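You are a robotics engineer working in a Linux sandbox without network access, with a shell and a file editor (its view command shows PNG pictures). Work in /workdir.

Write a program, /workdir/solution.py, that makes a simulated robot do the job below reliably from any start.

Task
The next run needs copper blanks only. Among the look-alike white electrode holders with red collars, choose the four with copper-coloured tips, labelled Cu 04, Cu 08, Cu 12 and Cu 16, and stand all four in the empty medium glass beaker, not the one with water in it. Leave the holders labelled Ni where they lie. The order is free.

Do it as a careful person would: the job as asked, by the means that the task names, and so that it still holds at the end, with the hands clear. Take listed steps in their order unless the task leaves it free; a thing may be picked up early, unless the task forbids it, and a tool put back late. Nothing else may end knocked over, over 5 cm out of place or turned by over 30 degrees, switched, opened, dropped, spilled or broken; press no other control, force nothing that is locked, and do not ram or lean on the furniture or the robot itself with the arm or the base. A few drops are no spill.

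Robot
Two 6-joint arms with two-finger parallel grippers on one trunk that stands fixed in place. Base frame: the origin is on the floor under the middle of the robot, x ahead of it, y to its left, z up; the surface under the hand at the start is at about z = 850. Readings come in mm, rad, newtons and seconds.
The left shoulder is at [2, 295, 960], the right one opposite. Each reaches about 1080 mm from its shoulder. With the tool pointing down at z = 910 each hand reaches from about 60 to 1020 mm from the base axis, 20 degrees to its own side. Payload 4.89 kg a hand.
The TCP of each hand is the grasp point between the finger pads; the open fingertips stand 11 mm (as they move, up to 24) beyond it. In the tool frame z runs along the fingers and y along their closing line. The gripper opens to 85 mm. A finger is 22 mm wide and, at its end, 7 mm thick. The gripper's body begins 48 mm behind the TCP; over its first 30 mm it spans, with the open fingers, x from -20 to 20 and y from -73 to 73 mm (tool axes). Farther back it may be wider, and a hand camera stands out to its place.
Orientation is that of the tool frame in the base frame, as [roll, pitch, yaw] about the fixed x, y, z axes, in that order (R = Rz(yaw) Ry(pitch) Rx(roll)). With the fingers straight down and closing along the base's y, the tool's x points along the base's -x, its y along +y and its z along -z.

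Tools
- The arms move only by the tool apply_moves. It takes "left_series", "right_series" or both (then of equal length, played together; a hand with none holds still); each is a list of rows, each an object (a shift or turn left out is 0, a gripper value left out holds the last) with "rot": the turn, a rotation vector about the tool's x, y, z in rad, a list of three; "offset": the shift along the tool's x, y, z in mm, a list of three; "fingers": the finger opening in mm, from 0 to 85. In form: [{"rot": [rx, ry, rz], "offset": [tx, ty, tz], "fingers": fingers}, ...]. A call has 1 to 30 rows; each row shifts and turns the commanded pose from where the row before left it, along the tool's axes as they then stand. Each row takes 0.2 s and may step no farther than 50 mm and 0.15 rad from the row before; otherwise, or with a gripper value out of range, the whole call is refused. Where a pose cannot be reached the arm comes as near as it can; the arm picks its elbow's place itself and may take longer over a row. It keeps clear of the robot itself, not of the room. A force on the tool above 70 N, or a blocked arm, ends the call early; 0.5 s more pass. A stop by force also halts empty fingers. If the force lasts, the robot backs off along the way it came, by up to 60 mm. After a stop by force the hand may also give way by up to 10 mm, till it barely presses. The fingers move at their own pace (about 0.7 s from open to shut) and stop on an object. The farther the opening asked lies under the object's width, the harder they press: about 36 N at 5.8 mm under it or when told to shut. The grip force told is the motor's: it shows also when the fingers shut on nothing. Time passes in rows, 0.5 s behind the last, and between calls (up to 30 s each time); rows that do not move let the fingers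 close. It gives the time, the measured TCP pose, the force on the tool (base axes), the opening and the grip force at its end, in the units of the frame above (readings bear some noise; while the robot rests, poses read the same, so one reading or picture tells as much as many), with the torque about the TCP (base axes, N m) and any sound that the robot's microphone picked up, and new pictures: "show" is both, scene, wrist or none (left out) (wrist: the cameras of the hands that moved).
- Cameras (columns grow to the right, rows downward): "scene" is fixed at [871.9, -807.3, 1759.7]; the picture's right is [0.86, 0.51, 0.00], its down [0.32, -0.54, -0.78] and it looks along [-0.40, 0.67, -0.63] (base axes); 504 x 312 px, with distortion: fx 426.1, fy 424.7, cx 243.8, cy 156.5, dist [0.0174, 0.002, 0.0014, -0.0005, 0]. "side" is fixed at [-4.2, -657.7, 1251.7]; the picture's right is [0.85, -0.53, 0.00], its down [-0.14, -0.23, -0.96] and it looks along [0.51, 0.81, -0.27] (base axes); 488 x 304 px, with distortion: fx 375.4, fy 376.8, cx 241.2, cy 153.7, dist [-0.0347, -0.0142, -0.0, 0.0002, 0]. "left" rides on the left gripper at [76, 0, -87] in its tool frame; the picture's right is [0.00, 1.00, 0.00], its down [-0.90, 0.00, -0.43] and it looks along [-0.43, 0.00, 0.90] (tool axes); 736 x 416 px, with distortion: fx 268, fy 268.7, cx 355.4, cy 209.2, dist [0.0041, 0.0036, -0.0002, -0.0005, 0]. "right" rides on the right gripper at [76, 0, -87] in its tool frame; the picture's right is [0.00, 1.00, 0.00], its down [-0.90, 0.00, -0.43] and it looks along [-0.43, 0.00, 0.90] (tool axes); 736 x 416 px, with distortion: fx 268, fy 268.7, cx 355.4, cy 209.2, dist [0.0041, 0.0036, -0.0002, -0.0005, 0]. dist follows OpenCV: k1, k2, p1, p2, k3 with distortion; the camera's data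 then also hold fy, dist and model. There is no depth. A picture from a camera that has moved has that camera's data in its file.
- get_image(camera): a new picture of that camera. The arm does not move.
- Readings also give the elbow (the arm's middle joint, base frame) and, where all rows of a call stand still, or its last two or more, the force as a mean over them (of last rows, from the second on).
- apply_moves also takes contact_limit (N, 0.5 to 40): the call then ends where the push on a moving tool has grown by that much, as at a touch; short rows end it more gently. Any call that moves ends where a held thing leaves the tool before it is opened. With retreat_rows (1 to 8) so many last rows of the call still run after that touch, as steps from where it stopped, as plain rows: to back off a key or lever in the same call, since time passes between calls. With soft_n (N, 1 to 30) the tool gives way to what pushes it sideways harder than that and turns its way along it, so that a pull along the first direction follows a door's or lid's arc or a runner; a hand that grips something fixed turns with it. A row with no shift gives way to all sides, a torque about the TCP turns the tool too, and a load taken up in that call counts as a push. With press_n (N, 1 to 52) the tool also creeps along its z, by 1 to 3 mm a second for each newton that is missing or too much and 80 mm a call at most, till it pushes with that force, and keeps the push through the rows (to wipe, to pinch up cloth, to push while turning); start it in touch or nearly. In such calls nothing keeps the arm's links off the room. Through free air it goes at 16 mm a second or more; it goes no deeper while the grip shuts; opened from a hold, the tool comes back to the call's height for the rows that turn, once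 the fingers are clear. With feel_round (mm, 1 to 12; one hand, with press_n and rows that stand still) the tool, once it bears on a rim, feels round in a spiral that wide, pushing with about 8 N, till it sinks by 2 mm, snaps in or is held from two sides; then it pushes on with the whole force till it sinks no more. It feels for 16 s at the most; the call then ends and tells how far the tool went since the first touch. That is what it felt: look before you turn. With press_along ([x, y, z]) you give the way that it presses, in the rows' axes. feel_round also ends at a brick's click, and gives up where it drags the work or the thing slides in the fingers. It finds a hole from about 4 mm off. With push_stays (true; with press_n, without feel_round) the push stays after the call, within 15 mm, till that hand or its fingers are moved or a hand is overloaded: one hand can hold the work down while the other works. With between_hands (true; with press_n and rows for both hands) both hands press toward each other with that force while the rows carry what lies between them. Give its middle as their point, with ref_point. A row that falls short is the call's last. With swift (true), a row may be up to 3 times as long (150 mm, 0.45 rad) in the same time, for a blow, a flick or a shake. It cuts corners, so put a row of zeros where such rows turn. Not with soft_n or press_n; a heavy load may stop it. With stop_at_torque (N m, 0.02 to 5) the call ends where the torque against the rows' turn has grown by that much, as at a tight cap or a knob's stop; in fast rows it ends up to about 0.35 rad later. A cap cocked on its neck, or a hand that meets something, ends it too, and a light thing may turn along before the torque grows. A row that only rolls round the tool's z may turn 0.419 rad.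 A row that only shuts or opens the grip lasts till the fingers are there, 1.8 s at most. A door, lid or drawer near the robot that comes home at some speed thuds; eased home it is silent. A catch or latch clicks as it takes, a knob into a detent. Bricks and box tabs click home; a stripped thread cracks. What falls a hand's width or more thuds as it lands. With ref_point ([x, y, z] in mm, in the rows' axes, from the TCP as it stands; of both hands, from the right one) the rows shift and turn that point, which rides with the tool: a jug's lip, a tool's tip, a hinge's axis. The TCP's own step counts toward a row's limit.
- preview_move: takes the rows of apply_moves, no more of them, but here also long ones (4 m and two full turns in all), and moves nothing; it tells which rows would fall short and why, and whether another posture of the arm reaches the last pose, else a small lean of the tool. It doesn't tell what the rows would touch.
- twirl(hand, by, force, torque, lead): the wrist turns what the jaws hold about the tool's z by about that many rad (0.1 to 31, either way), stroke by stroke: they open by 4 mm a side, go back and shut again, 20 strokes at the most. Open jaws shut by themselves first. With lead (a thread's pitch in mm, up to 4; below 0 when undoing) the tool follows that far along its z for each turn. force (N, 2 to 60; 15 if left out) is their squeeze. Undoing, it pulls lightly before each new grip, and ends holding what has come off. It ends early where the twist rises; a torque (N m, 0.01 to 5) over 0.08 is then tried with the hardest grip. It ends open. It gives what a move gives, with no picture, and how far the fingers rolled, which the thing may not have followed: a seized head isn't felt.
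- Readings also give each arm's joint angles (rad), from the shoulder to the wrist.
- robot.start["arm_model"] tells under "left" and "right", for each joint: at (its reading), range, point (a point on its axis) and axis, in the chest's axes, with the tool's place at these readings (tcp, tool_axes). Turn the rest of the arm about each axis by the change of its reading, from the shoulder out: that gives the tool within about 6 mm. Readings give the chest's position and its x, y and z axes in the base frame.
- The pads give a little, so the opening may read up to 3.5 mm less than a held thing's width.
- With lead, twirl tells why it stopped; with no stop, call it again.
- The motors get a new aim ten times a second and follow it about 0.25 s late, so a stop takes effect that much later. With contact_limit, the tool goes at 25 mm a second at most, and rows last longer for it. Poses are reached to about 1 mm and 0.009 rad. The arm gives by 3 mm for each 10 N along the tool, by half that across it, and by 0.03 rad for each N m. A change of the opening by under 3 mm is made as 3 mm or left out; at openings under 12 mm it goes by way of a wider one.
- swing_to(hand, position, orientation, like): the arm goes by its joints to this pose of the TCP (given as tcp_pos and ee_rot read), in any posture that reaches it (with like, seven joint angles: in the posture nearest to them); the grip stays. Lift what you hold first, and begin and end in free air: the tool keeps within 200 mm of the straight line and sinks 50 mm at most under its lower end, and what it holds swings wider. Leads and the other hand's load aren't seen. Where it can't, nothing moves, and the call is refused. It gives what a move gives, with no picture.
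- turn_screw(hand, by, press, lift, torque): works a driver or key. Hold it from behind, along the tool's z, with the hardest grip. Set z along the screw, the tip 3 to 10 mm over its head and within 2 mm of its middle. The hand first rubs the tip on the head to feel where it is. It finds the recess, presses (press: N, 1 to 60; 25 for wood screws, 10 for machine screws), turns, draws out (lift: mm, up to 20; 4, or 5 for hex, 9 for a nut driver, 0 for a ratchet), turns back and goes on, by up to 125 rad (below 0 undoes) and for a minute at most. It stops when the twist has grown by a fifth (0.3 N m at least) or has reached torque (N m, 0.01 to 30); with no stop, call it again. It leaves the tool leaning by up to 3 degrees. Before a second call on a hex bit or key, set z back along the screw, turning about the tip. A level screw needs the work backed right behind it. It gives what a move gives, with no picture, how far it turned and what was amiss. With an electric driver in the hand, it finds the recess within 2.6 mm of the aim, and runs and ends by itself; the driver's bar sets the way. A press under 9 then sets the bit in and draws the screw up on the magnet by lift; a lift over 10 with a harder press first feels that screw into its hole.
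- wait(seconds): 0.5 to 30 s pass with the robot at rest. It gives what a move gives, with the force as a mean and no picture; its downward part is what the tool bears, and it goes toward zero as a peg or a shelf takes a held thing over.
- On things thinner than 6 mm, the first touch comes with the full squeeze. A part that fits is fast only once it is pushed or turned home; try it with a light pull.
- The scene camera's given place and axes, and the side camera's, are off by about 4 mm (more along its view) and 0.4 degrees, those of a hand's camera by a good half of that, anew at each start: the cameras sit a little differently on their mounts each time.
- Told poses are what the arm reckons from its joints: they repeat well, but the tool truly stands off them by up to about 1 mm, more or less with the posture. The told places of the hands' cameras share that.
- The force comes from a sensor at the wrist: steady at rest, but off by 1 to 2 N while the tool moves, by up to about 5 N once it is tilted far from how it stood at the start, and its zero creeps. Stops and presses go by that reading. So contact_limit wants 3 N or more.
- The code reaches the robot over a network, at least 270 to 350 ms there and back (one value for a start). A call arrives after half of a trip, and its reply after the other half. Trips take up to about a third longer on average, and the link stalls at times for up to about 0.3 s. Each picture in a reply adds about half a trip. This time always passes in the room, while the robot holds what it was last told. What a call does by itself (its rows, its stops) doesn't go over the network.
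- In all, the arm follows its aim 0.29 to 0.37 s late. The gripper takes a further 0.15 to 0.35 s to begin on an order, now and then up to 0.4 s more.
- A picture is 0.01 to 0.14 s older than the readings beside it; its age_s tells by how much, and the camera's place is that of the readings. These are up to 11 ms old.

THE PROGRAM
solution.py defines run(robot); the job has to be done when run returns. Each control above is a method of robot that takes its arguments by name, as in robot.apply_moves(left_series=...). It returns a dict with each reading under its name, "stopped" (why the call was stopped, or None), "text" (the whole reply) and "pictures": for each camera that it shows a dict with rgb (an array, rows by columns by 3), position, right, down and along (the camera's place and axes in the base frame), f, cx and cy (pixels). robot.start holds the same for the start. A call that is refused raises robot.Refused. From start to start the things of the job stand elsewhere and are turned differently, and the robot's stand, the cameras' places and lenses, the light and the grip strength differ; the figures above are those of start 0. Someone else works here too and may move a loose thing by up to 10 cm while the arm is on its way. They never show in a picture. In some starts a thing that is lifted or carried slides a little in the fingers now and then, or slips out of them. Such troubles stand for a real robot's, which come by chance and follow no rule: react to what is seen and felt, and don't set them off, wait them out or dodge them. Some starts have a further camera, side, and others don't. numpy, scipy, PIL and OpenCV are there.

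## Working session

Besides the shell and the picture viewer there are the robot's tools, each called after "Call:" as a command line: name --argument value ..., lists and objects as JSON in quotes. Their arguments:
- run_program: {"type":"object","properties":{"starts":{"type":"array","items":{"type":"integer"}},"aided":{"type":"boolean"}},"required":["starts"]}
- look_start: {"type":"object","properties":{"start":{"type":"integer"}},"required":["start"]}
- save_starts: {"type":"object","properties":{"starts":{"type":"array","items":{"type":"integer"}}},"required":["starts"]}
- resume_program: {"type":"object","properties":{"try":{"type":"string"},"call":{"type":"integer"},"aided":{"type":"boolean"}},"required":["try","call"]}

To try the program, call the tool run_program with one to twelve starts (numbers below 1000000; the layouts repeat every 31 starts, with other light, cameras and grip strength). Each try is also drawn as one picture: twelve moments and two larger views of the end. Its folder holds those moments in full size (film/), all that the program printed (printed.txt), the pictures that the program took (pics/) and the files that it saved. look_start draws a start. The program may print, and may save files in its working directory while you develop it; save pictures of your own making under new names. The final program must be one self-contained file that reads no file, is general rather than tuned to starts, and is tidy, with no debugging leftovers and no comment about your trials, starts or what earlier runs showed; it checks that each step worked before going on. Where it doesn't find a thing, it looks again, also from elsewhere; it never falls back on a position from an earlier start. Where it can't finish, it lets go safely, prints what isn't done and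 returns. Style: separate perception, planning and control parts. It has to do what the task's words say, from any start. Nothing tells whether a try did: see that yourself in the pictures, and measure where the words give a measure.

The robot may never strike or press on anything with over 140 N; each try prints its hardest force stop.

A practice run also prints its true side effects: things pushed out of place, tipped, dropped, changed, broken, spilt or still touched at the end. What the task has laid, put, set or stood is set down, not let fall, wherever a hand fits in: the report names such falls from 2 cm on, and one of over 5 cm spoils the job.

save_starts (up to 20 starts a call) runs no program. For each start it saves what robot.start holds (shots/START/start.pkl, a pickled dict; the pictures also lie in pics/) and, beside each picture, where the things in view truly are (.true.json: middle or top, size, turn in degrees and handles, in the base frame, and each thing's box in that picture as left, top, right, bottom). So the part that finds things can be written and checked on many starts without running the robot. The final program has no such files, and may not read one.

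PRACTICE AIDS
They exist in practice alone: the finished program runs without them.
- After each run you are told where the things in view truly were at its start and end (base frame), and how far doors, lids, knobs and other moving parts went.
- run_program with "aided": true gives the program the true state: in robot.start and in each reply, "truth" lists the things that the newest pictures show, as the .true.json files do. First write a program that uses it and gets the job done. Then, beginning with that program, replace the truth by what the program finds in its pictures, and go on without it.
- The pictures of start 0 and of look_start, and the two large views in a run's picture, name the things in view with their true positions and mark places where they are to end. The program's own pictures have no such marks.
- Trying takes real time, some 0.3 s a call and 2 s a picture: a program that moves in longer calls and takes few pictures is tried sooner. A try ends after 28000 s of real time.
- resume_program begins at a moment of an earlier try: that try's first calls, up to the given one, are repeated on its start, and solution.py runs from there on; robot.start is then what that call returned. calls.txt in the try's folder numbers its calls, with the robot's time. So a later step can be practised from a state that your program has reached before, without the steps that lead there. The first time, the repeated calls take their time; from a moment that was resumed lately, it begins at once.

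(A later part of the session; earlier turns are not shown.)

```bash
cd /workdir; ls runs/002_start0 runs/002_start0/pics; head -30 runs/002_start0/printed.txt; cat > dev/mont.py <<'E'
import sys,pickle,cv2,numpy as np
def load(f):
    if f.endswith('.pkl'): return pickle.load(open(f,'rb'))['rgb'][:,:,::-1].copy()
    return cv2.imread(f)
out=sys.argv[1]; cols=int(sys.argv[2]); sc=float(sys.argv[3]); fs=sys.argv[4:]
ims=[cv2.resize(load(f),None,fx=sc,fy=sc,interpolation=cv2.INTER_CUBIC if sc>=1 else cv2.INTER_AREA) for f in fs]
H=max(i.shape[0] for i in ims);W=max(i.shape[1] for i in ims)
M=np.zeros((H*((len(ims)+cols-1)//cols),W*cols,3),np.uint8)
for k,(i,f) in enumerate(zip(ims,fs)):
    cv2.putText(i,f.split('/')[-1],(5,15),0,0.45,(0,255,255),1)
    M[k//cols*H:k//cols*H+i.shape[0],k%cols*W:k%cols*W+i.shape[1]]=i
cv2.imwrite(out,M)
E
python3 dev/mont.py view/a.png 2 1 runs/002_start0/p_00[124579]*.pkl runs/002_start0/p_01[12]*
```

```text
runs/002_start0:
calls.txt
film
film.png
p_001_left.pkl
p_002_left.pkl
p_003_left.pkl
p_004_left.pkl
p_005_left.pkl
p_006_left.pkl
p_007_left.pkl
p_008_left.pkl
p_009_left.pkl
p_010_left.pkl
p_011_left.pkl
p_012_left.pkl
p_013_left.pkl
pics
printed.txt
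solution.py

runs/002_start0/pics:
000_left.json
000_left.png
000_right.json
000_right.png
000_scene.json
000_scene.png
000_side.json
000_side.png
005_left.json
005_left.png
007_left.json
007_left.png
009_left.json
009_left.png
012_left.json
012_left.png
014_left.json
014_left.png
018_left.json
018_left.png
021_left.json
021_left.png
023_left.json
023_left.png
026_left.json
026_left.png
029_left.json
029_left.png
032_left.json
032_left.png
035_left.json
035_left.png
037_left.json
037_left.png
038_scene.json
038_scene.png
right -> [ 400 -350 1150] err [ 0.  -0.5  0.1] 0.41 t 2.0 F [-0.1, 0.3, 1.0] w 85.3 q [-0.199, -0.412, 0.0, 1.874, 1.463, 1.564, -0.199]
time: 2.0
left_tcp_pos: [365.6, 129.9, 1255.3]
left_ee_rot: [3.141, 0.0, 3.141]
left_force: [0.3, -0.2, -0.4]
left_wrist_torque: [0.03, 0.03, 0.0]
left_grip_width: 85.3
left_gripper_force: 0.1
left_joint angles: [0.435, -0.175, 0.0, 1.438, 1.262, 1.571, 0.435]
left_elbow: [-10.0, 445.0, 1377.9]
right_tcp_pos: [400.0, -350.5, 1150.1]
right_ee_rot: [3.135, 0.002, 3.14]
right_force: [-0.1, 0.3, 1.0]
right_wrist_torque: [-0.03, -0.02, -0.02]
right_grip_width: 85.3
right_gripper_force: 0.0
right_joint angles: [-0.199, -0.412, 0.0, 1.874, 1.463, 1.564, -0.199]
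right_elbow: [-105.9, -379.0, 1348.9]
right joints allow a turn about the tool's z of: [3.142, -2.793]
chest position: [-0.1, -0.1, 960.0]
chest axes: [[1.0, -0.0001, 0.0], [0.0001, 1.0, 0.0], [0.0, 0.0, 1.0]]
left -> [ 371.   330.  1255.3] err [-0.4  0.3  0.1] 0.21 t 4.1 F [-0.1, 0.0, -0.3] w 85.3 q [-0.15, -0.41, 0.0, 1.595, 1.185, 1.567, -0.15]
left -> [371 330 920] err [-0.4  1.1 -0.4] 0.23 t 6.9 F [-0.3, -0.1, 0.2] w 85.3 q [-0.148, -0.344, 0.0, 2.445, 2.098, 1.571, -0.148]
left -> [431 190 920] err [-0.1 -0.1 -0.7] 0.38 t 9.1 F [-0.1, 0.6, 0.0] w 85.3 q [0.246, -0.014, 0.0, 2.19, 2.176, 1.578, 0.248]
left -> [ 431  190 1000] err [0.2 0.4 0.7] 0.26 t 11.2 F [-0.2, 0.1, -0.7] w 85.3 q [0.243, -0.122, 0.0, 2.056, 1.937, 1.573, 0.244]
left -> [ 496   49 1000] err [-0.8 -0.4  0.1] 0.21 t 13.3 F [-0.2, 0.2, -0.2] w 85.3 q [0.468, 0.209, 0.0, 1.709, 1.916, 1.567, 0.469]
left -> [ 496   49 1100] err [0.8 0.7 0.3] 0.42 t 15.3 F [0.1, 0.1, -0.4] w 85.3 q [0.464, 0.155, 0.0, 1.513, 1.669, 1.564, 0.466]
left -> [ 660.   100.  1100.3] err [ 0.5 -0.7  0.7] 0.25 t 17.7 F [0.3, 0.3, -0.5] w 85.3 q [0.291, 0.422, 0.0, 1.161, 1.588, 1.569, 0.293]
left -> [ 660  100 1000] err [-0.8  0.7  0. ] 0.51 t 19.3 F [-0.1, 0.0, 0.1] w 85.3 q [0.293, 0.456, 0.0, 1.372, 1.827, 1.576, 0.286]
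left -> [ 690.  100. 1000.] err [0.7 0.1 0.4] 0.31 t 20.9 F [-0.2, 0.1, -0.3] w 85.3 q [0.279, 0.525, 0.0, 1.264, 1.784, 1.571, 0.279]
```

View /workdir/view/a.png

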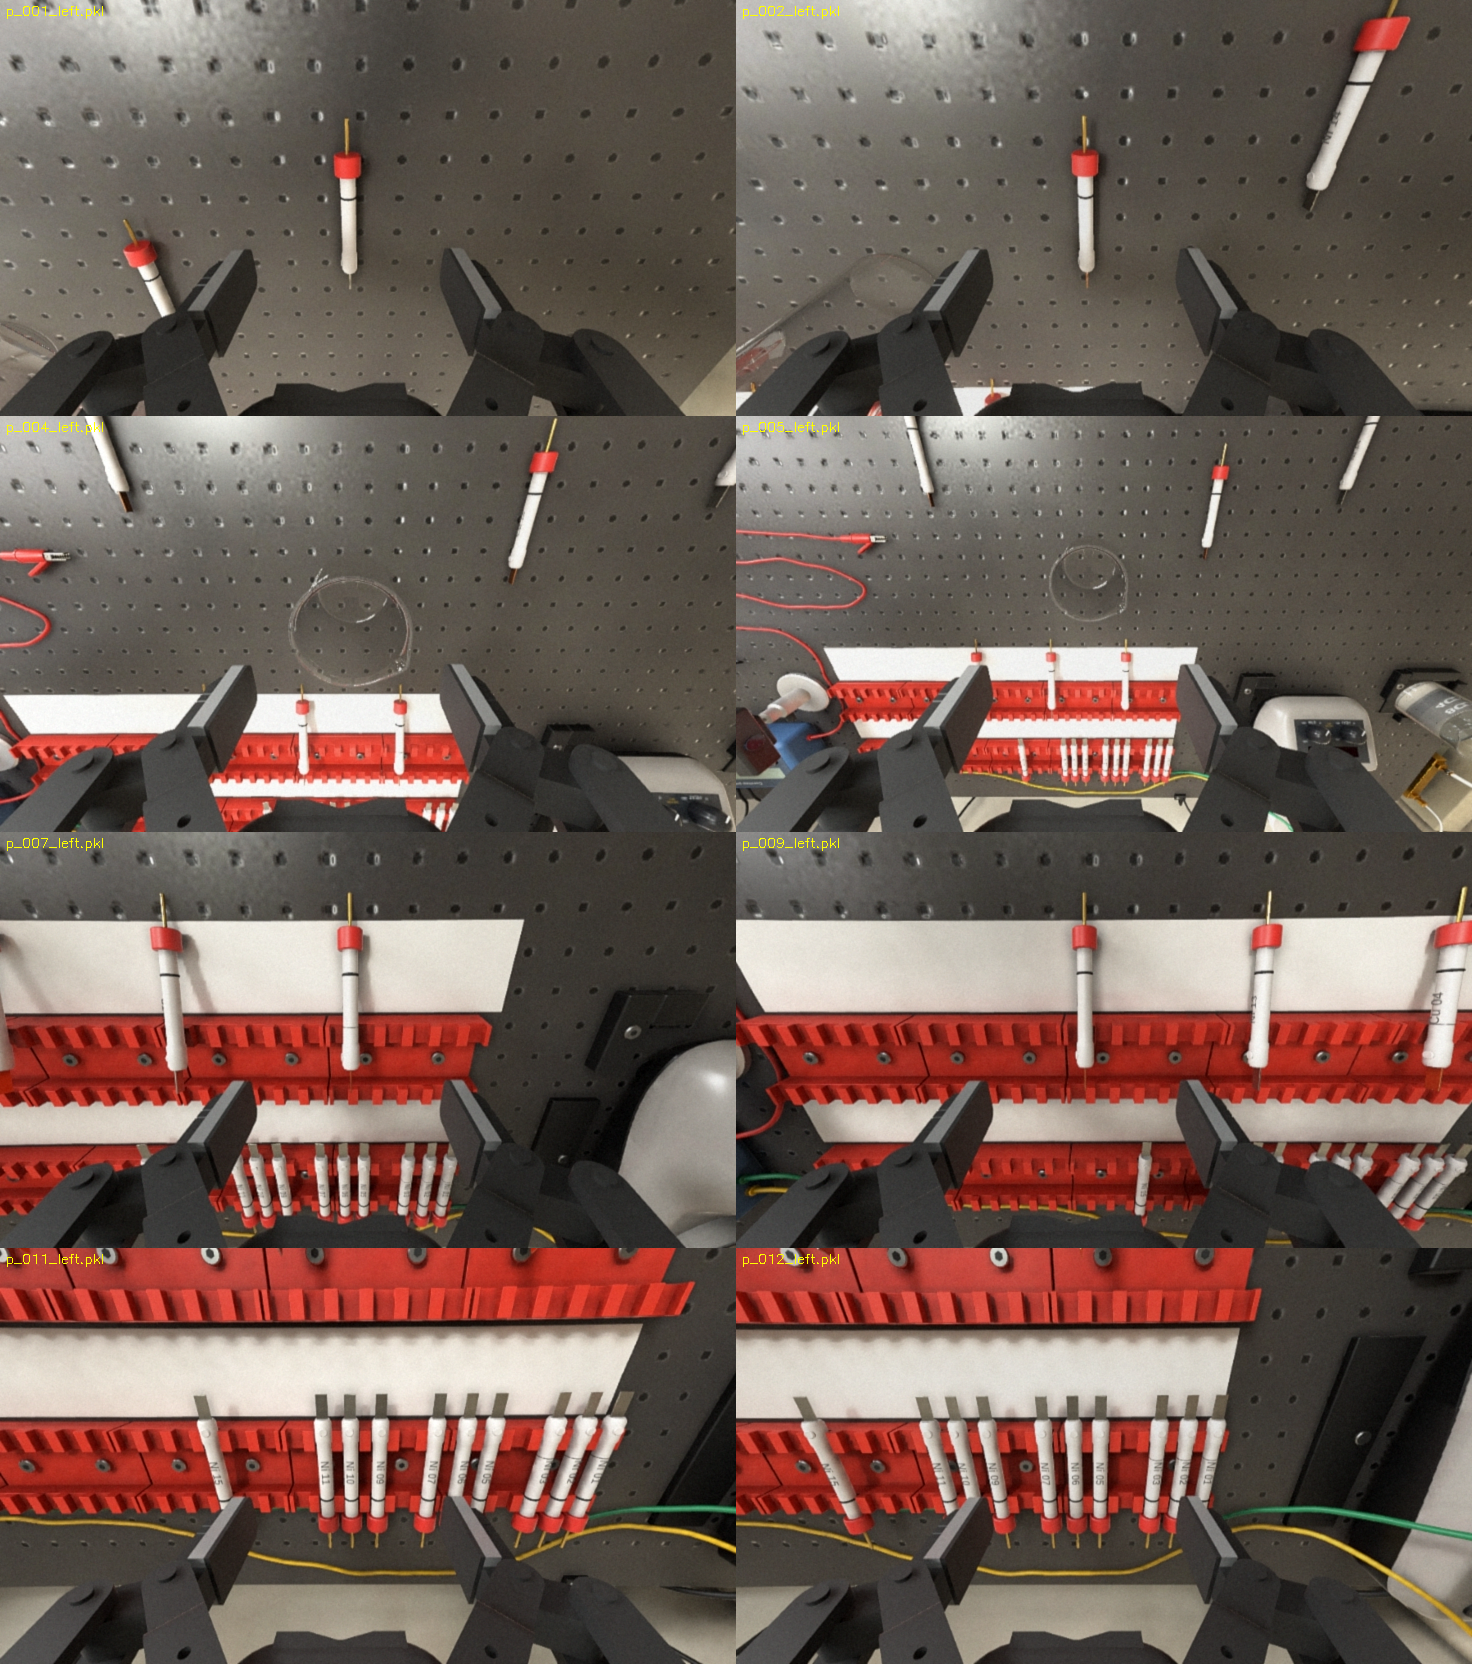

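```bash
cd /workdir; cat > dev/cam.py <<'E'
import numpy as np, cv2, pickle
def proj(P,X):
    X=np.asarray(X,float); d=X-P['position']
    z=d@P['along']; x=d@P['right']/z; y=d@P['down']/z
    k1,k2,p1,p2,k3=P['dist']; r2=x*x+y*y; g=1+k1*r2+k2*r2*r2+k3*r2**3
    xd=x*g+2*p1*x*y+p2*(r2+2*x*x); yd=y*g+p1*(r2+2*y*y)+2*p2*x*y
    return np.stack([P['cx']+P['f']*xd,P['cy']+P['fy']*yd],-1)
def plane(P,o,a,b,ra,rb,res):
    A,B=np.meshgrid(np.arange(*ra,res),np.arange(*rb,res))
    uv=proj(P,np.array(o)+A[...,None]*np.array(a)+B[...,None]*np.array(b)).astype(np.float32)
    return cv2.remap(P['rgb'],uv[...,0],uv[...,1],cv2.INTER_CUBIC)
def L(f): return pickle.load(open(f,'rb'))
E
cat > dev/g1.py <<'E'
from cam import *
import glob
R='runs/002_start0/'
rows=[]
for n,c,t in [(1,(371,330,856),88),(2,(431,190,856),88),(2,(371,330,856),88),(4,(431,190,856),88),(7,(660,100,870),109),(9,(660,100,870),109),(9,(660,-8,870),109),(8,(660,100,870),109),(8,(660,-116,870),108),(7,(660,-8,870),109),(11,(839,20,870),-90)]:
    P=L(R+f'p_{n:03d}_left.pkl'); t=np.radians(t); a=np.array([np.sin(t),0,-np.cos(t)]); v=np.array(c)-P['position']; b=np.cross(v,a); b/=np.linalg.norm(b)
    im=plane(P,c,a,b,(-70,70),(-10,10),1/7)[:,:,::-1].copy()
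    for s in range(-70,70,5): cv2.line(im,((s+70)*7,0),((s+70)*7,12 if s%10==0 else 6),(0,255,0),1)
    for s in range(-60,70,20): cv2.putText(im,str(s),((s+70)*7,24),0,0.4,(0,255,0))
    rows.append(im)
cv2.imwrite('view/a.png',np.vstack(rows))
print([ (t['name'],t['centre']) for f in sorted(glob.glob(R+'*.pkl')) for t in L(f)['truth'] if 'beaker' in t['name']])
E
PYTHONPATH=dev python3 dev/g1.py
```

```text
Traceback (most recent call last):
  File "/workdir/dev/g1.py", line 1, in <module>
    from cam import *
  File "/workdir/dev/cam.py", line 1, in <module>
    import numpy as np, cv2, pickle
ModuleNotFoundError: No module named 'cv2'
```

View /workdir/view/a.png

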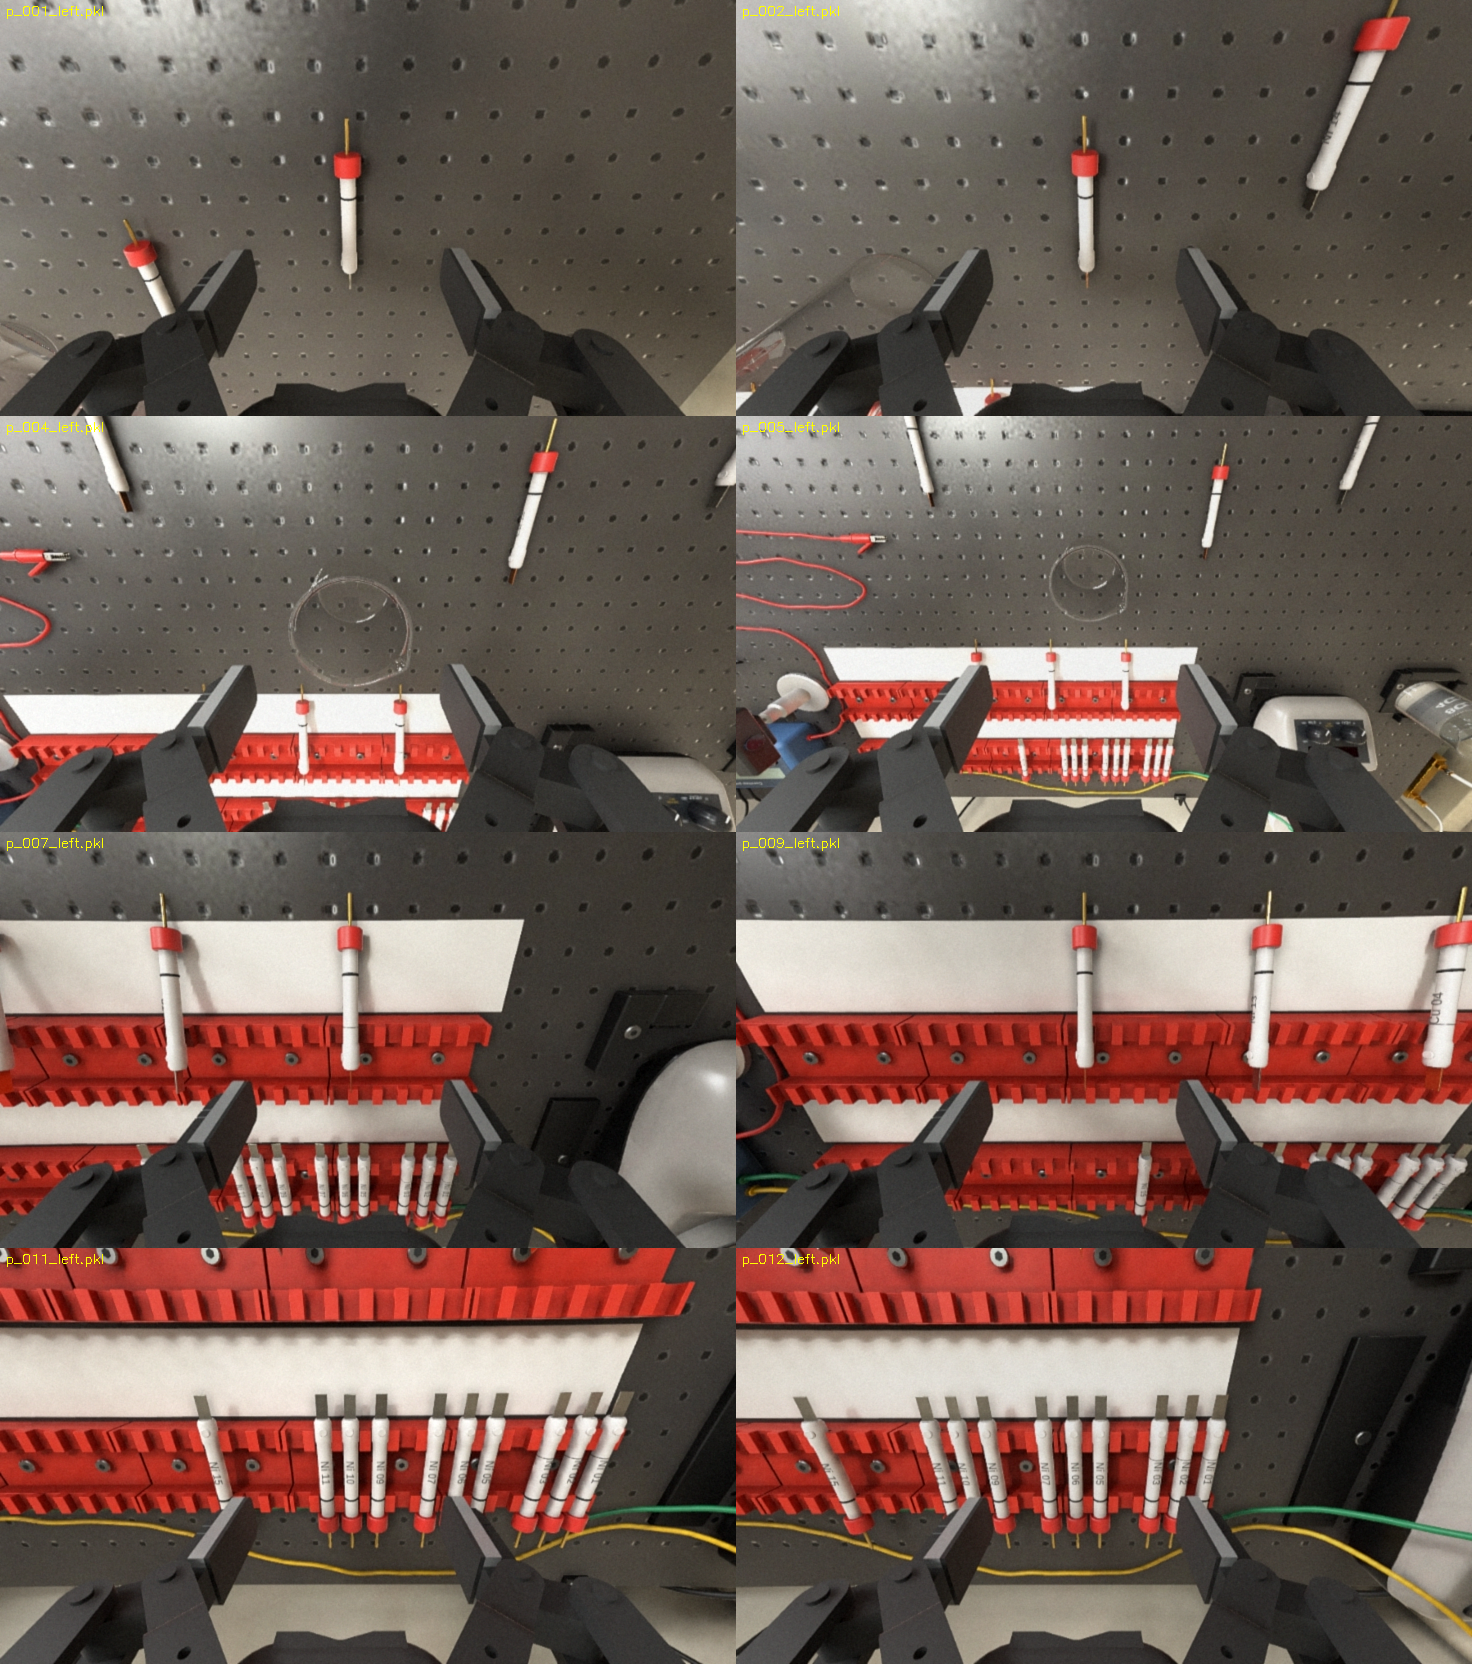

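```bash
cd /workdir; rm view/a.png; python3 dev/g1.py
```

```text
[('medium beaker', [496.0, 49.0, 898.0]), ('rinse beaker', [702.0, 550.0, 895.0]), ('medium beaker', [496.0, 49.0, 898.0]), ('medium beaker', [496.0, 49.0, 898.0]), ('medium beaker', [496.0, 49.0, 898.0]), ('medium beaker', [496.0, 49.0, 898.0]), ('medium beaker', [496.0, 49.0, 898.0]), ('medium beaker', [496.0, 49.0, 898.0]), ('medium beaker', [496.0, 49.0, 898.0]), ('medium beaker', [496.0, 49.0, 898.0]), ('medium beaker', [496.0, 49.0, 898.0]), ('medium beaker', [496.0, 49.0, 898.0]), ('medium beaker', [496.0, 49.0, 898.0]), ('medium beaker', [496.0, 49.0, 898.0])]
```

View /workdir/view/a.png

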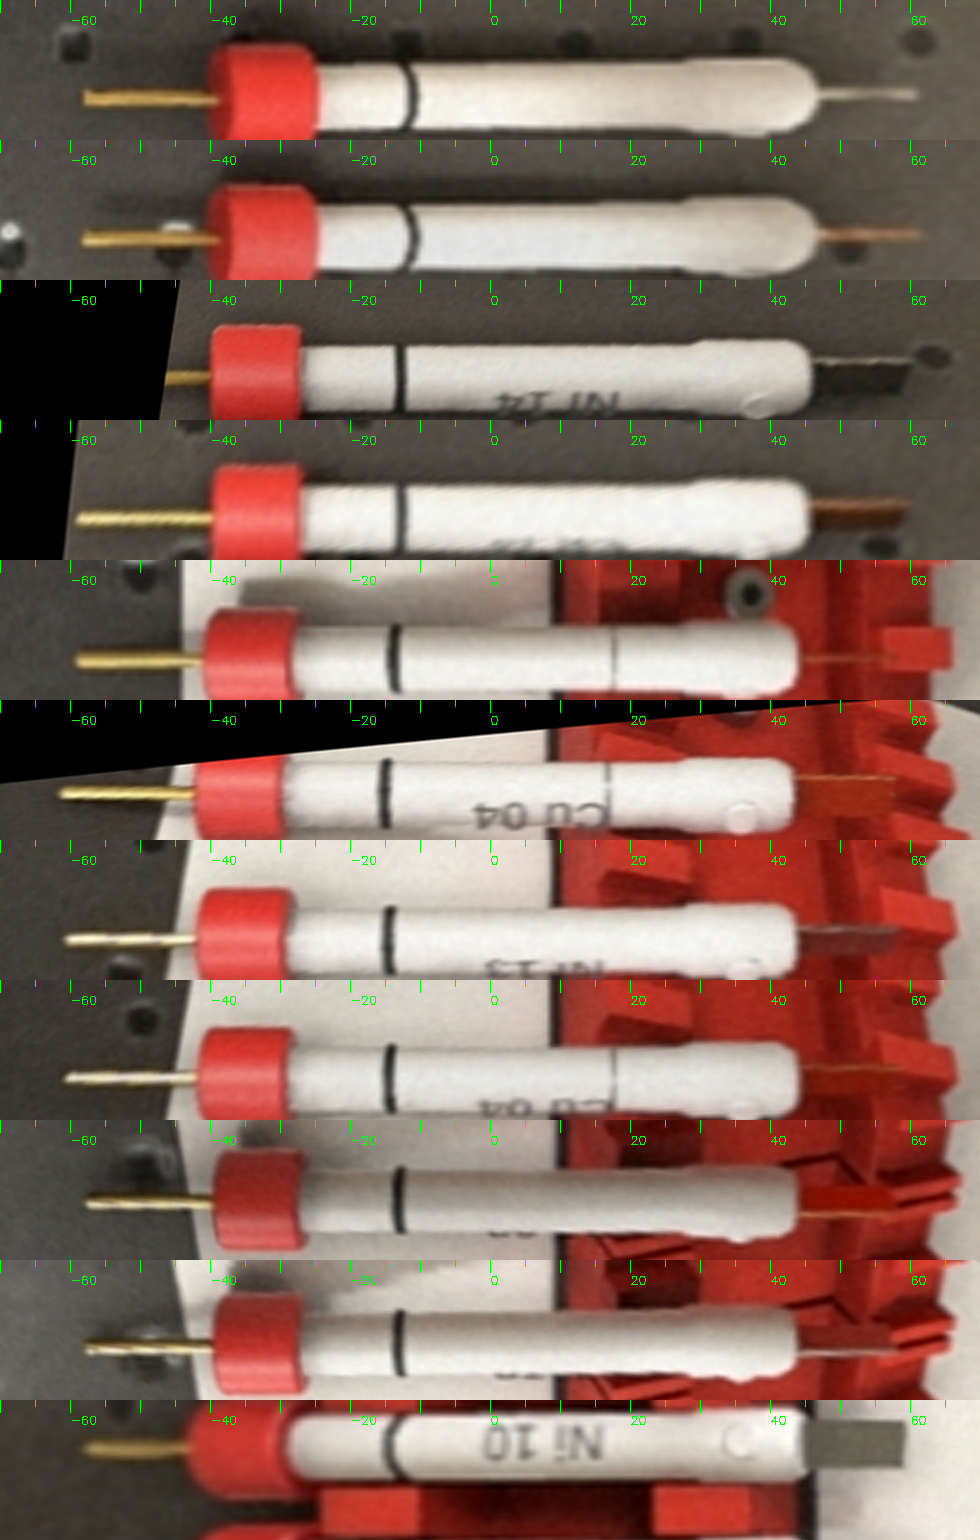

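```bash
cd /workdir; cat > dev/lib1.py <<'E'
import numpy as np, cv2, pickle
from scipy.spatial.transform import Rotation as Rot
np.set_printoptions(suppress=True,precision=2,linewidth=200)
DOWN=np.array([[-1.,0,0],[0,1,0],[0,0,-1]])
def Rz(a): return Rot.from_euler('z',a,degrees=True).as_matrix()
def Ry(a): return Rot.from_euler('y',a,degrees=True).as_matrix()
def Rx(a): return Rot.from_euler('x',a,degrees=True).as_matrix()
def unit(v): v=np.array(v,float); return v/np.linalg.norm(v)
def frame(z,x):
    z=unit(z); x=np.array(x,float); x=unit(x-z*(x@z)); return np.column_stack([x,np.cross(z,x),z])
class Bot:
    def __init__(s,robot):
        s.r=robot; s.last=robot.start; s.n=0; s.cmd={h:s.pose(h) for h in('left','right')}; s.verbose=True
    def pose(s,h):
        return np.array(s.last[h+'_tcp_pos'],float),Rot.from_euler('xyz',s.last[h+'_ee_rot']).as_matrix()
    def rows(s,h,p,R,step=40,rstep=0.14,fingers=None):
        p0,R0=s.cmd[h]; p=np.array(p,float)
        rv=Rot.from_matrix(R0.T@R).as_rotvec()
        n=max(1,int(np.ceil(max(np.linalg.norm(p-p0)/step,np.linalg.norm(rv)/rstep))))
        rows=[];Rc=R0
        for i in range(n):
            row={'rot':(rv/n).tolist(),'offset':(Rc.T@(p-p0)/n).tolist()}
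            if fingers is not None: row['fingers']=fingers
            rows.append(row); Rc=Rc@Rot.from_rotvec(rv/n).as_matrix()
        return rows
    def extra(s):
        for l in s.last['text'].split('\n'):
            if not l.startswith(('time:','left_','right_','chest ','left joints','right joints')): print('   TEXT',l)
    def move(s,h,p,R,step=40,fingers=None,rstep=0.14,**kw):
        rows=s.rows(h,p,R,step,rstep,fingers); s.cmd[h]=(np.array(p,float),R)
        for i in range(0,len(rows),30):
            s.last=s.r.apply_moves(**{h+'_series':rows[i:i+30]},**kw); s.extra()
            if s.last['stopped']: print('STOP',s.last['stopped']); s.cmd[h]=s.pose(h); break
        p1,R1=s.pose(h)
        if np.linalg.norm(p1-p)>4: s.cmd[h]=s.pose(h)
        if s.verbose or np.linalg.norm(p1-p)>4: print(h,'->',np.round(p,1),'err',np.round(p1-p,1),round(np.degrees(Rot.from_matrix(R1.T@R).magnitude()),2),'t',s.last['time'],'F',s.last[h+'_force'],'w',s.last[h+'_grip_width'],'q',s.last[h+'_joint angles'])
        return s.last
    def grip(s,h,w):
        s.last=s.r.apply_moves(**{h+'_series':[{'fingers':w}]}); s.extra()
        print(h,'grip',w,s.last[h+'_grip_width'],s.last[h+'_gripper_force'],s.last['left_force'],s.last['right_force'],'t',s.last['time'])
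    def pic(s,cam,name=None):
        r=s.r.get_image(camera=cam); P=r['pictures'][cam]
        s.n+=1
        P['truth']=r.get('truth'); P['cam']=cam; P['read']={k:v for k,v in s.last.items() if k not in('pictures','truth','arm_model')}
        pickle.dump(P,open(f'p_{s.n:03d}_{name or cam}.pkl','wb'))
        return P
E
cat dev/lib1.py > solution.py; cat >> solution.py <<'E'
UP=np.array([0,0,1.])
def run(robot):
    b=Bot(robot)
    T=robot.start['truth']
    H=[np.array(t['centre']) for t in T if t['name']=='electrode holder']
    o=min([h for h in H if h[2]<860],key=lambda h:h[1])-np.array([371,-130,856.])
    beaker=np.array([t['centre'] for t in T if t['name']=='medium beaker'][0])
    park={'left':np.array([380,300,1100.]),'right':np.array([380,-300,1100.])}
    for h in park: b.move(h,park[h],DOWN)
    for w in (85,30,10):
        b.move('left',[330,120,885],DOWN,fingers=w); b.move('left',[330,120,850],DOWN,step=1.5,contact_limit=4); b.move('left',[330,120,890],DOWN)
    b.move('left',park['left'],DOWN)
    for k,(c,tilt) in enumerate([((371,-130,856),88),((431,190,856),88),((660,100,870),109),((660,-116,870),108)]):
        c=np.array(c)+o; t=np.radians(tilt); a=np.array([np.sin(t),0,-np.cos(t)])
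        g,r,sg=('left','right',1) if c[1]>beaker[1] else ('right','left',-1)
        gp=c-3*a; tcp=np.array([gp[0],gp[1],max(875.5,gp[2]+11)])
        b.move(g,[*tcp[:2],1050],DOWN,fingers=30)
        b.move(g,tcp+25*UP,DOWN); b.pic(g,'pre')
        b.move(g,tcp,DOWN,step=5,contact_limit=5)
        b.grip(g,0)
        p,R=b.pose(g); cl=R.T@(c-p); al=R.T@a; cl[1]=0; al[1]=0
        b.move(g,[*tcp[:2],1030],DOWN); b.pic(g,'held')
        ang=np.arccos(al[2]); al2=ang/2
        Rg=frame([0,-sg*np.sin(al2),-np.cos(al2)],[0,-sg,1])
        Hc=np.array([380,0,1010.]); pg=Hc-Rg@cl
        b.move(g,pg,Rg)
        A=Rg@al; Rr=frame(A,[-1,0,0]); pr=Hc+A*(-26-23.5)
        b.move(r,pr-A*60,Rr,fingers=40); b.pic(r,'recv')
        b.move(r,pr,Rr,step=15); b.pic(r,'recv2'); b.pic(g,'give'); b.pic('scene')
        b.grip(r,0); b.grip(g,30)
        b.move(g,pg-Rg[:,2]*60,Rg); b.pic(g,'gave'); b.pic(r,'got')
        b.move(g,park[g],DOWN)
        off=[(8,0),(0,8),(0,-8),(-8,0)][k]
        top=np.array([beaker[0]+off[0],beaker[1]+off[1],1100])
        b.move(r,[pr[0],pr[1],1100],DOWN)
        b.move(r,top,DOWN); b.pic(r,'above')
        b.move(r,top-150*UP,DOWN,step=4,contact_limit=3.5); b.pic(r,'in')
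        b.grip(r,24)
        b.move(r,top-70*UP,DOWN,step=15); b.grip(r,85); P=b.pic(r,'after')
        print([(t['name'],t['centre'],t['tilt'],t['yaw']) for t in P['truth'] if np.linalg.norm(np.array(t['centre'])-beaker)<70])
        b.move(r,park[r],DOWN)
E
cp solution.py dev/proto1.py
```

```text
(no output)
```

Call:
run_program --starts '[0]' --aided true

```text
start 0: the program ran to its end; ended at 233 s after 136 calls; force stops 0; side effects: none; picture: runs/003_start0/film.png
truly, at the start (base frame, mm): electrode holder middle [431.0, 190.0, 856.0], turned -90.0 degrees; medium beaker middle [496.0, 49.0, 898.0], turned 55.0 degrees; electrode holder middle [371.0, -130.0, 856.0], turned -90.0 degrees; electrode holder middle [660.0, 100.0, 870.0], turned -90.0 degrees; electrode holder middle [660.0, -116.0, 870.0], turned -90.0 degrees; red crocodile clip middle [471.0, -221.0, 855.0], turned 0.0 degrees; paper strip middle [647.0, -68.0, 850.0], its own corners [[619.0, 204.0, 850.0], [618.0, -341.0, 850.0], [676.0, -341.0, 850.0], [677.0, 204.0, 850.0]], 100% lying open; electrode holder middle [371.0, 330.0, 856.0], turned -90.0 degrees; electrode holder middle [660.0, -8.0, 870.0], turned -90.0 degrees
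truly, at the end (base frame, mm): electrode holder middle [471.0, 50.0, 913.0], turned 10.0 degrees; medium beaker middle [489.0, 41.0, 898.0], turned 49.0 degrees; electrode holder middle [485.0, 28.0, 909.0], turned -173.0 degrees; electrode holder middle [505.0, 38.0, 912.0], turned -24.0 degrees; electrode holder middle [495.0, 47.0, 912.0], turned 139.0 degrees; electrode holder middle [371.0, 330.0, 856.0], turned -90.0 degrees; red crocodile clip middle [471.0, -221.0, 855.0], turned 0.0 degrees; red lead middle [545.0, -412.0, 852.0]; webcam middle [689.0, -398.0, 909.0], turned -90.0 degrees; stirring speed knob middle [711.0, 357.0, 922.0], turned to 0.0 degrees (shut 0.0, open 280.0); heat knob middle [711.0, 403.0, 922.0], turned to 0.0 degrees (shut 0.0, open 280.0); paper strip middle [647.0, -68.0, 850.0], its own corners [[619.0, 204.0, 850.0], [618.0, -341.0, 850.0], [676.0, -341.0, 850.0], [677.0, 204.0, 850.0]], 100% lying open; medium stir bar middle [534.0, -635.0, 858.0], turned -96.0 degrees; long stir bar middle [550.0, -635.0, 858.0], turned -88.0 degrees; glass dish middle [550.0, -635.0, 856.0], turned -90.0 degrees
truly, parts that move: stirring speed knob turns from 0 (shut) to 280 (open) degrees: 0 at the start, 0 to 0 on the way, 0 at the end; heat knob turns from 0 (shut) to 280 (open) degrees: 0 at the start, 0 to 0 on the way, 0 at the end
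1, 1.574, 0.276]
right grip 0 9.6 36.1 [0.0, 0.2, -0.2] [-0.1, 0.2, 0.9] t 190.0
right -> [ 657.1 -116.  1030. ] err [-0.2 -1.6 -0.8] 0.47 t 191.7 F [-0.1, -0.2, 0.4] w 9.6 q [0.269, 0.415, 0.0, 1.353, 1.766, 1.574, 0.276]
right -> [ 380.    -6.  1018.6] err [-0.5 -0.1 -0.1] 0.12 t 195.7 F [0.4, -0.1, -0.2] w 9.1 q [0.244, -0.07, 0.0, 2.351, 2.604, 0.667, 1.974]
left -> [ 380.    88.6 1074.4] err [ 0.2 -0.2 -1.2] 0.7 t 198.0 F [-1.3, -0.6, -0.1] w 39.5 q [0.009, -0.34, 0.0, 2.286, 1.946, 0.635, 0.014]
left -> [ 380.    40.  1039.1] err [-0.3 -0.6 -1.1] 0.69 t 200.2 F [-1.3, -0.6, -0.1] w 39.5 q [0.154, -0.188, 0.0, 2.342, 2.351, 0.648, 0.258]
left grip 0 14.3 35.9 [-1.2, -1.1, 0.9] [-0.8, 0.2, -1.0] t 203.3
right grip 30 29.6 0.1 [-1.5, -0.7, 0.0] [-0.5, -0.6, 0.6] t 205.0
right -> [ 380.   -54.5 1053.9] err [-0.2 -0.4 -0.1] 0.41 t 206.3 F [-0.6, 0.6, -0.1] w 29.6 q [0.106, -0.253, 0.0, 2.335, 2.236, 0.634, 1.761]
right -> [ 380. -300. 1100.] err [-1.   0.1  0.6] 0.44 t 210.8 F [0.2, -0.1, -0.1] w 29.6 q [-0.044, -0.429, 0.0, 2.009, 1.574, 1.573, -0.037]
left -> [ 380.   40. 1100.] err [ 0.6 -0.6 -0.9] 0.12 t 213.1 F [-0.2, 0.1, -0.5] w 14.3 q [0.599, -0.024, 0.0, 1.707, 1.684, 1.571, 0.599]
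left -> [ 488.   49. 1100.] err [ 0.4 -0.1 -1.5] 0.52 t 214.7 F [-0.3, 0.1, -0.1] w 14.3 q [0.473, 0.147, 0.0, 1.524, 1.662, 1.567, 0.473]
   TEXT stopped in row 7 (left hand): the force on the tool changed by as much as was asked; the commanded pose now lies on the row's line, as far along as the tool got
STOP stopped in row 7 (left hand): the force on the tool changed by as much as was asked; the commanded pose now lies on the row's line, as far along as the tool got
left -> [488.  49. 950.] err [ 0.1  0.3 11.4] 0.52 t 224.3 F [0.2, 0.0, 0.5] w 14.3 q [0.473, 0.234, 0.0, 1.784, 2.009, 1.567, 0.473]
left grip 24 23.7 0.1 [0.3, 0.4, -0.5] [-0.2, 0.1, 0.6] t 226.3
left -> [ 488.   49. 1030.] err [-0.8 -0.4 -0.3] 0.35 t 228.2 F [-0.1, -0.1, -0.7] w 23.7 q [0.476, 0.169, 0.0, 1.681, 1.857, 1.571, 0.476]
left grip 85 85.3 0.0 [-0.1, 0.1, -0.4] [0.4, -0.4, 0.4] t 229.9
[('electrode holder', [471.0, 50.0, 913.0], 8, 10.0), ('medium beaker', [489.0, 41.0, 898.0], 0, 49.0), ('electrode holder', [485.0, 28.0, 909.0], 22, -173.0), ('electrode holder', [505.0, 38.0, 912.0], 13, -24.0), ('electrode holder', [495.0, 47.0, 912.0], 11, 139.0)]
left -> [ 380.  300. 1100.] err [-1.7 -0.3 -0.5] 0.68 t 232.9 F [0.1, -0.2, -0.5] w 85.3 q [-0.051, -0.442, 0.0, 2.021, 1.587, 1.562, -0.051]
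```

```bash
cd /workdir; grep -E "grip|^\[|850\.|950\.|TEXT" runs/003_start0/printed.txt | cut -c1-330 | sed 's/ q \[.*//; s/the force on the tool changed.*//; s/electrode holder/H/g' | grep -v "grip 85\|grip 30\|grip 24"; python3 dev/mont.py view/a.png 3 0.7 runs/003_start0/p_00[1-9]*.pkl runs/003_start0/p_01[01]* runs/003_start0/p_0{22,33,36,43,44}* runs/003_start0/p_039* runs/003_start0/p_042*
```

```text
   TEXT stopped in row 18 (left hand): 
   TEXT stopped in row 10 (left hand): 
   TEXT stopped in row 9 (left hand): 
right grip 0 9.6 35.4 [0.1, 0.2, -0.4] [-0.2, -0.4, 1.4] t 33.8
left grip 0 14.8 35.8 [-0.7, -3.0, 1.9] [0.3, 2.8, -1.9] t 47.0
   TEXT stopped in row 7 (left hand): 
left -> [504.  49. 950.] err [-1.   0.4 12. ] 0.36 t 67.8 F [0.2, 0.0, 0.3] w 14.8
[('medium beaker', [496.0, 48.0, 898.0], 0, 55.0), ('H', [495.0, 39.0, 909.0], 24, 179.0)]
left grip 0 9.6 35.5 [0.3, 0.0, 0.0] [0.3, -0.2, 0.2] t 84.7
right grip 0 14.8 36.0 [-1.0, -2.4, -2.4] [-1.4, 1.9, 1.9] t 98.0
   TEXT stopped in row 8 (right hand): 
right -> [496.  57. 950.] err [ 1.9 -0.1 11.6] 0.34 t 119.5 F [-0.2, 0.5, 1.8] w 14.8
[('H', [482.0, 58.0, 911.0], 15, 1.0), ('medium beaker', [496.0, 50.0, 898.0], 0, 56.0), ('H', [498.0, 38.0, 909.0], 24, 179.0)]
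left grip 0 9.6 35.7 [-0.2, -0.1, 0.0] [-0.4, -0.1, 0.7] t 137.1
right grip 0 14.3 35.8 [-1.7, -0.3, 0.8] [0.1, -0.3, 0.4] t 150.6
   TEXT stopped in row 7 (right hand): 
right -> [496.  41. 950.] err [ 0.3  0.3 11.9] 0.27 t 171.6 F [-0.2, -0.1, 1.9] w 14.0
[('H', [479.0, 49.0, 911.0], 15, -3.0), ('medium beaker', [493.0, 40.0, 898.0], 0, 52.0), ('H', [489.0, 27.0, 909.0], 22, -157.0), ('H', [500.0, 40.0, 913.0], 4, -23.0)]
right grip 0 9.6 36.1 [0.0, 0.2, -0.2] [-0.1, 0.2, 0.9] t 190.0
left grip 0 14.3 35.9 [-1.2, -1.1, 0.9] [-0.8, 0.2, -1.0] t 203.3
   TEXT stopped in row 7 (left hand): 
left -> [488.  49. 950.] err [ 0.1  0.3 11.4] 0.52 t 224.3 F [0.2, 0.0, 0.5] w 14.3
[('H', [471.0, 50.0, 913.0], 8, 10.0), ('medium beaker', [489.0, 41.0, 898.0], 0, 49.0), ('H', [485.0, 28.0, 909.0], 22, -173.0), ('H', [505.0, 38.0, 912.0], 13, -24.0), ('H', [495.0, 47.0, 912.0], 11, 139.0)]
```

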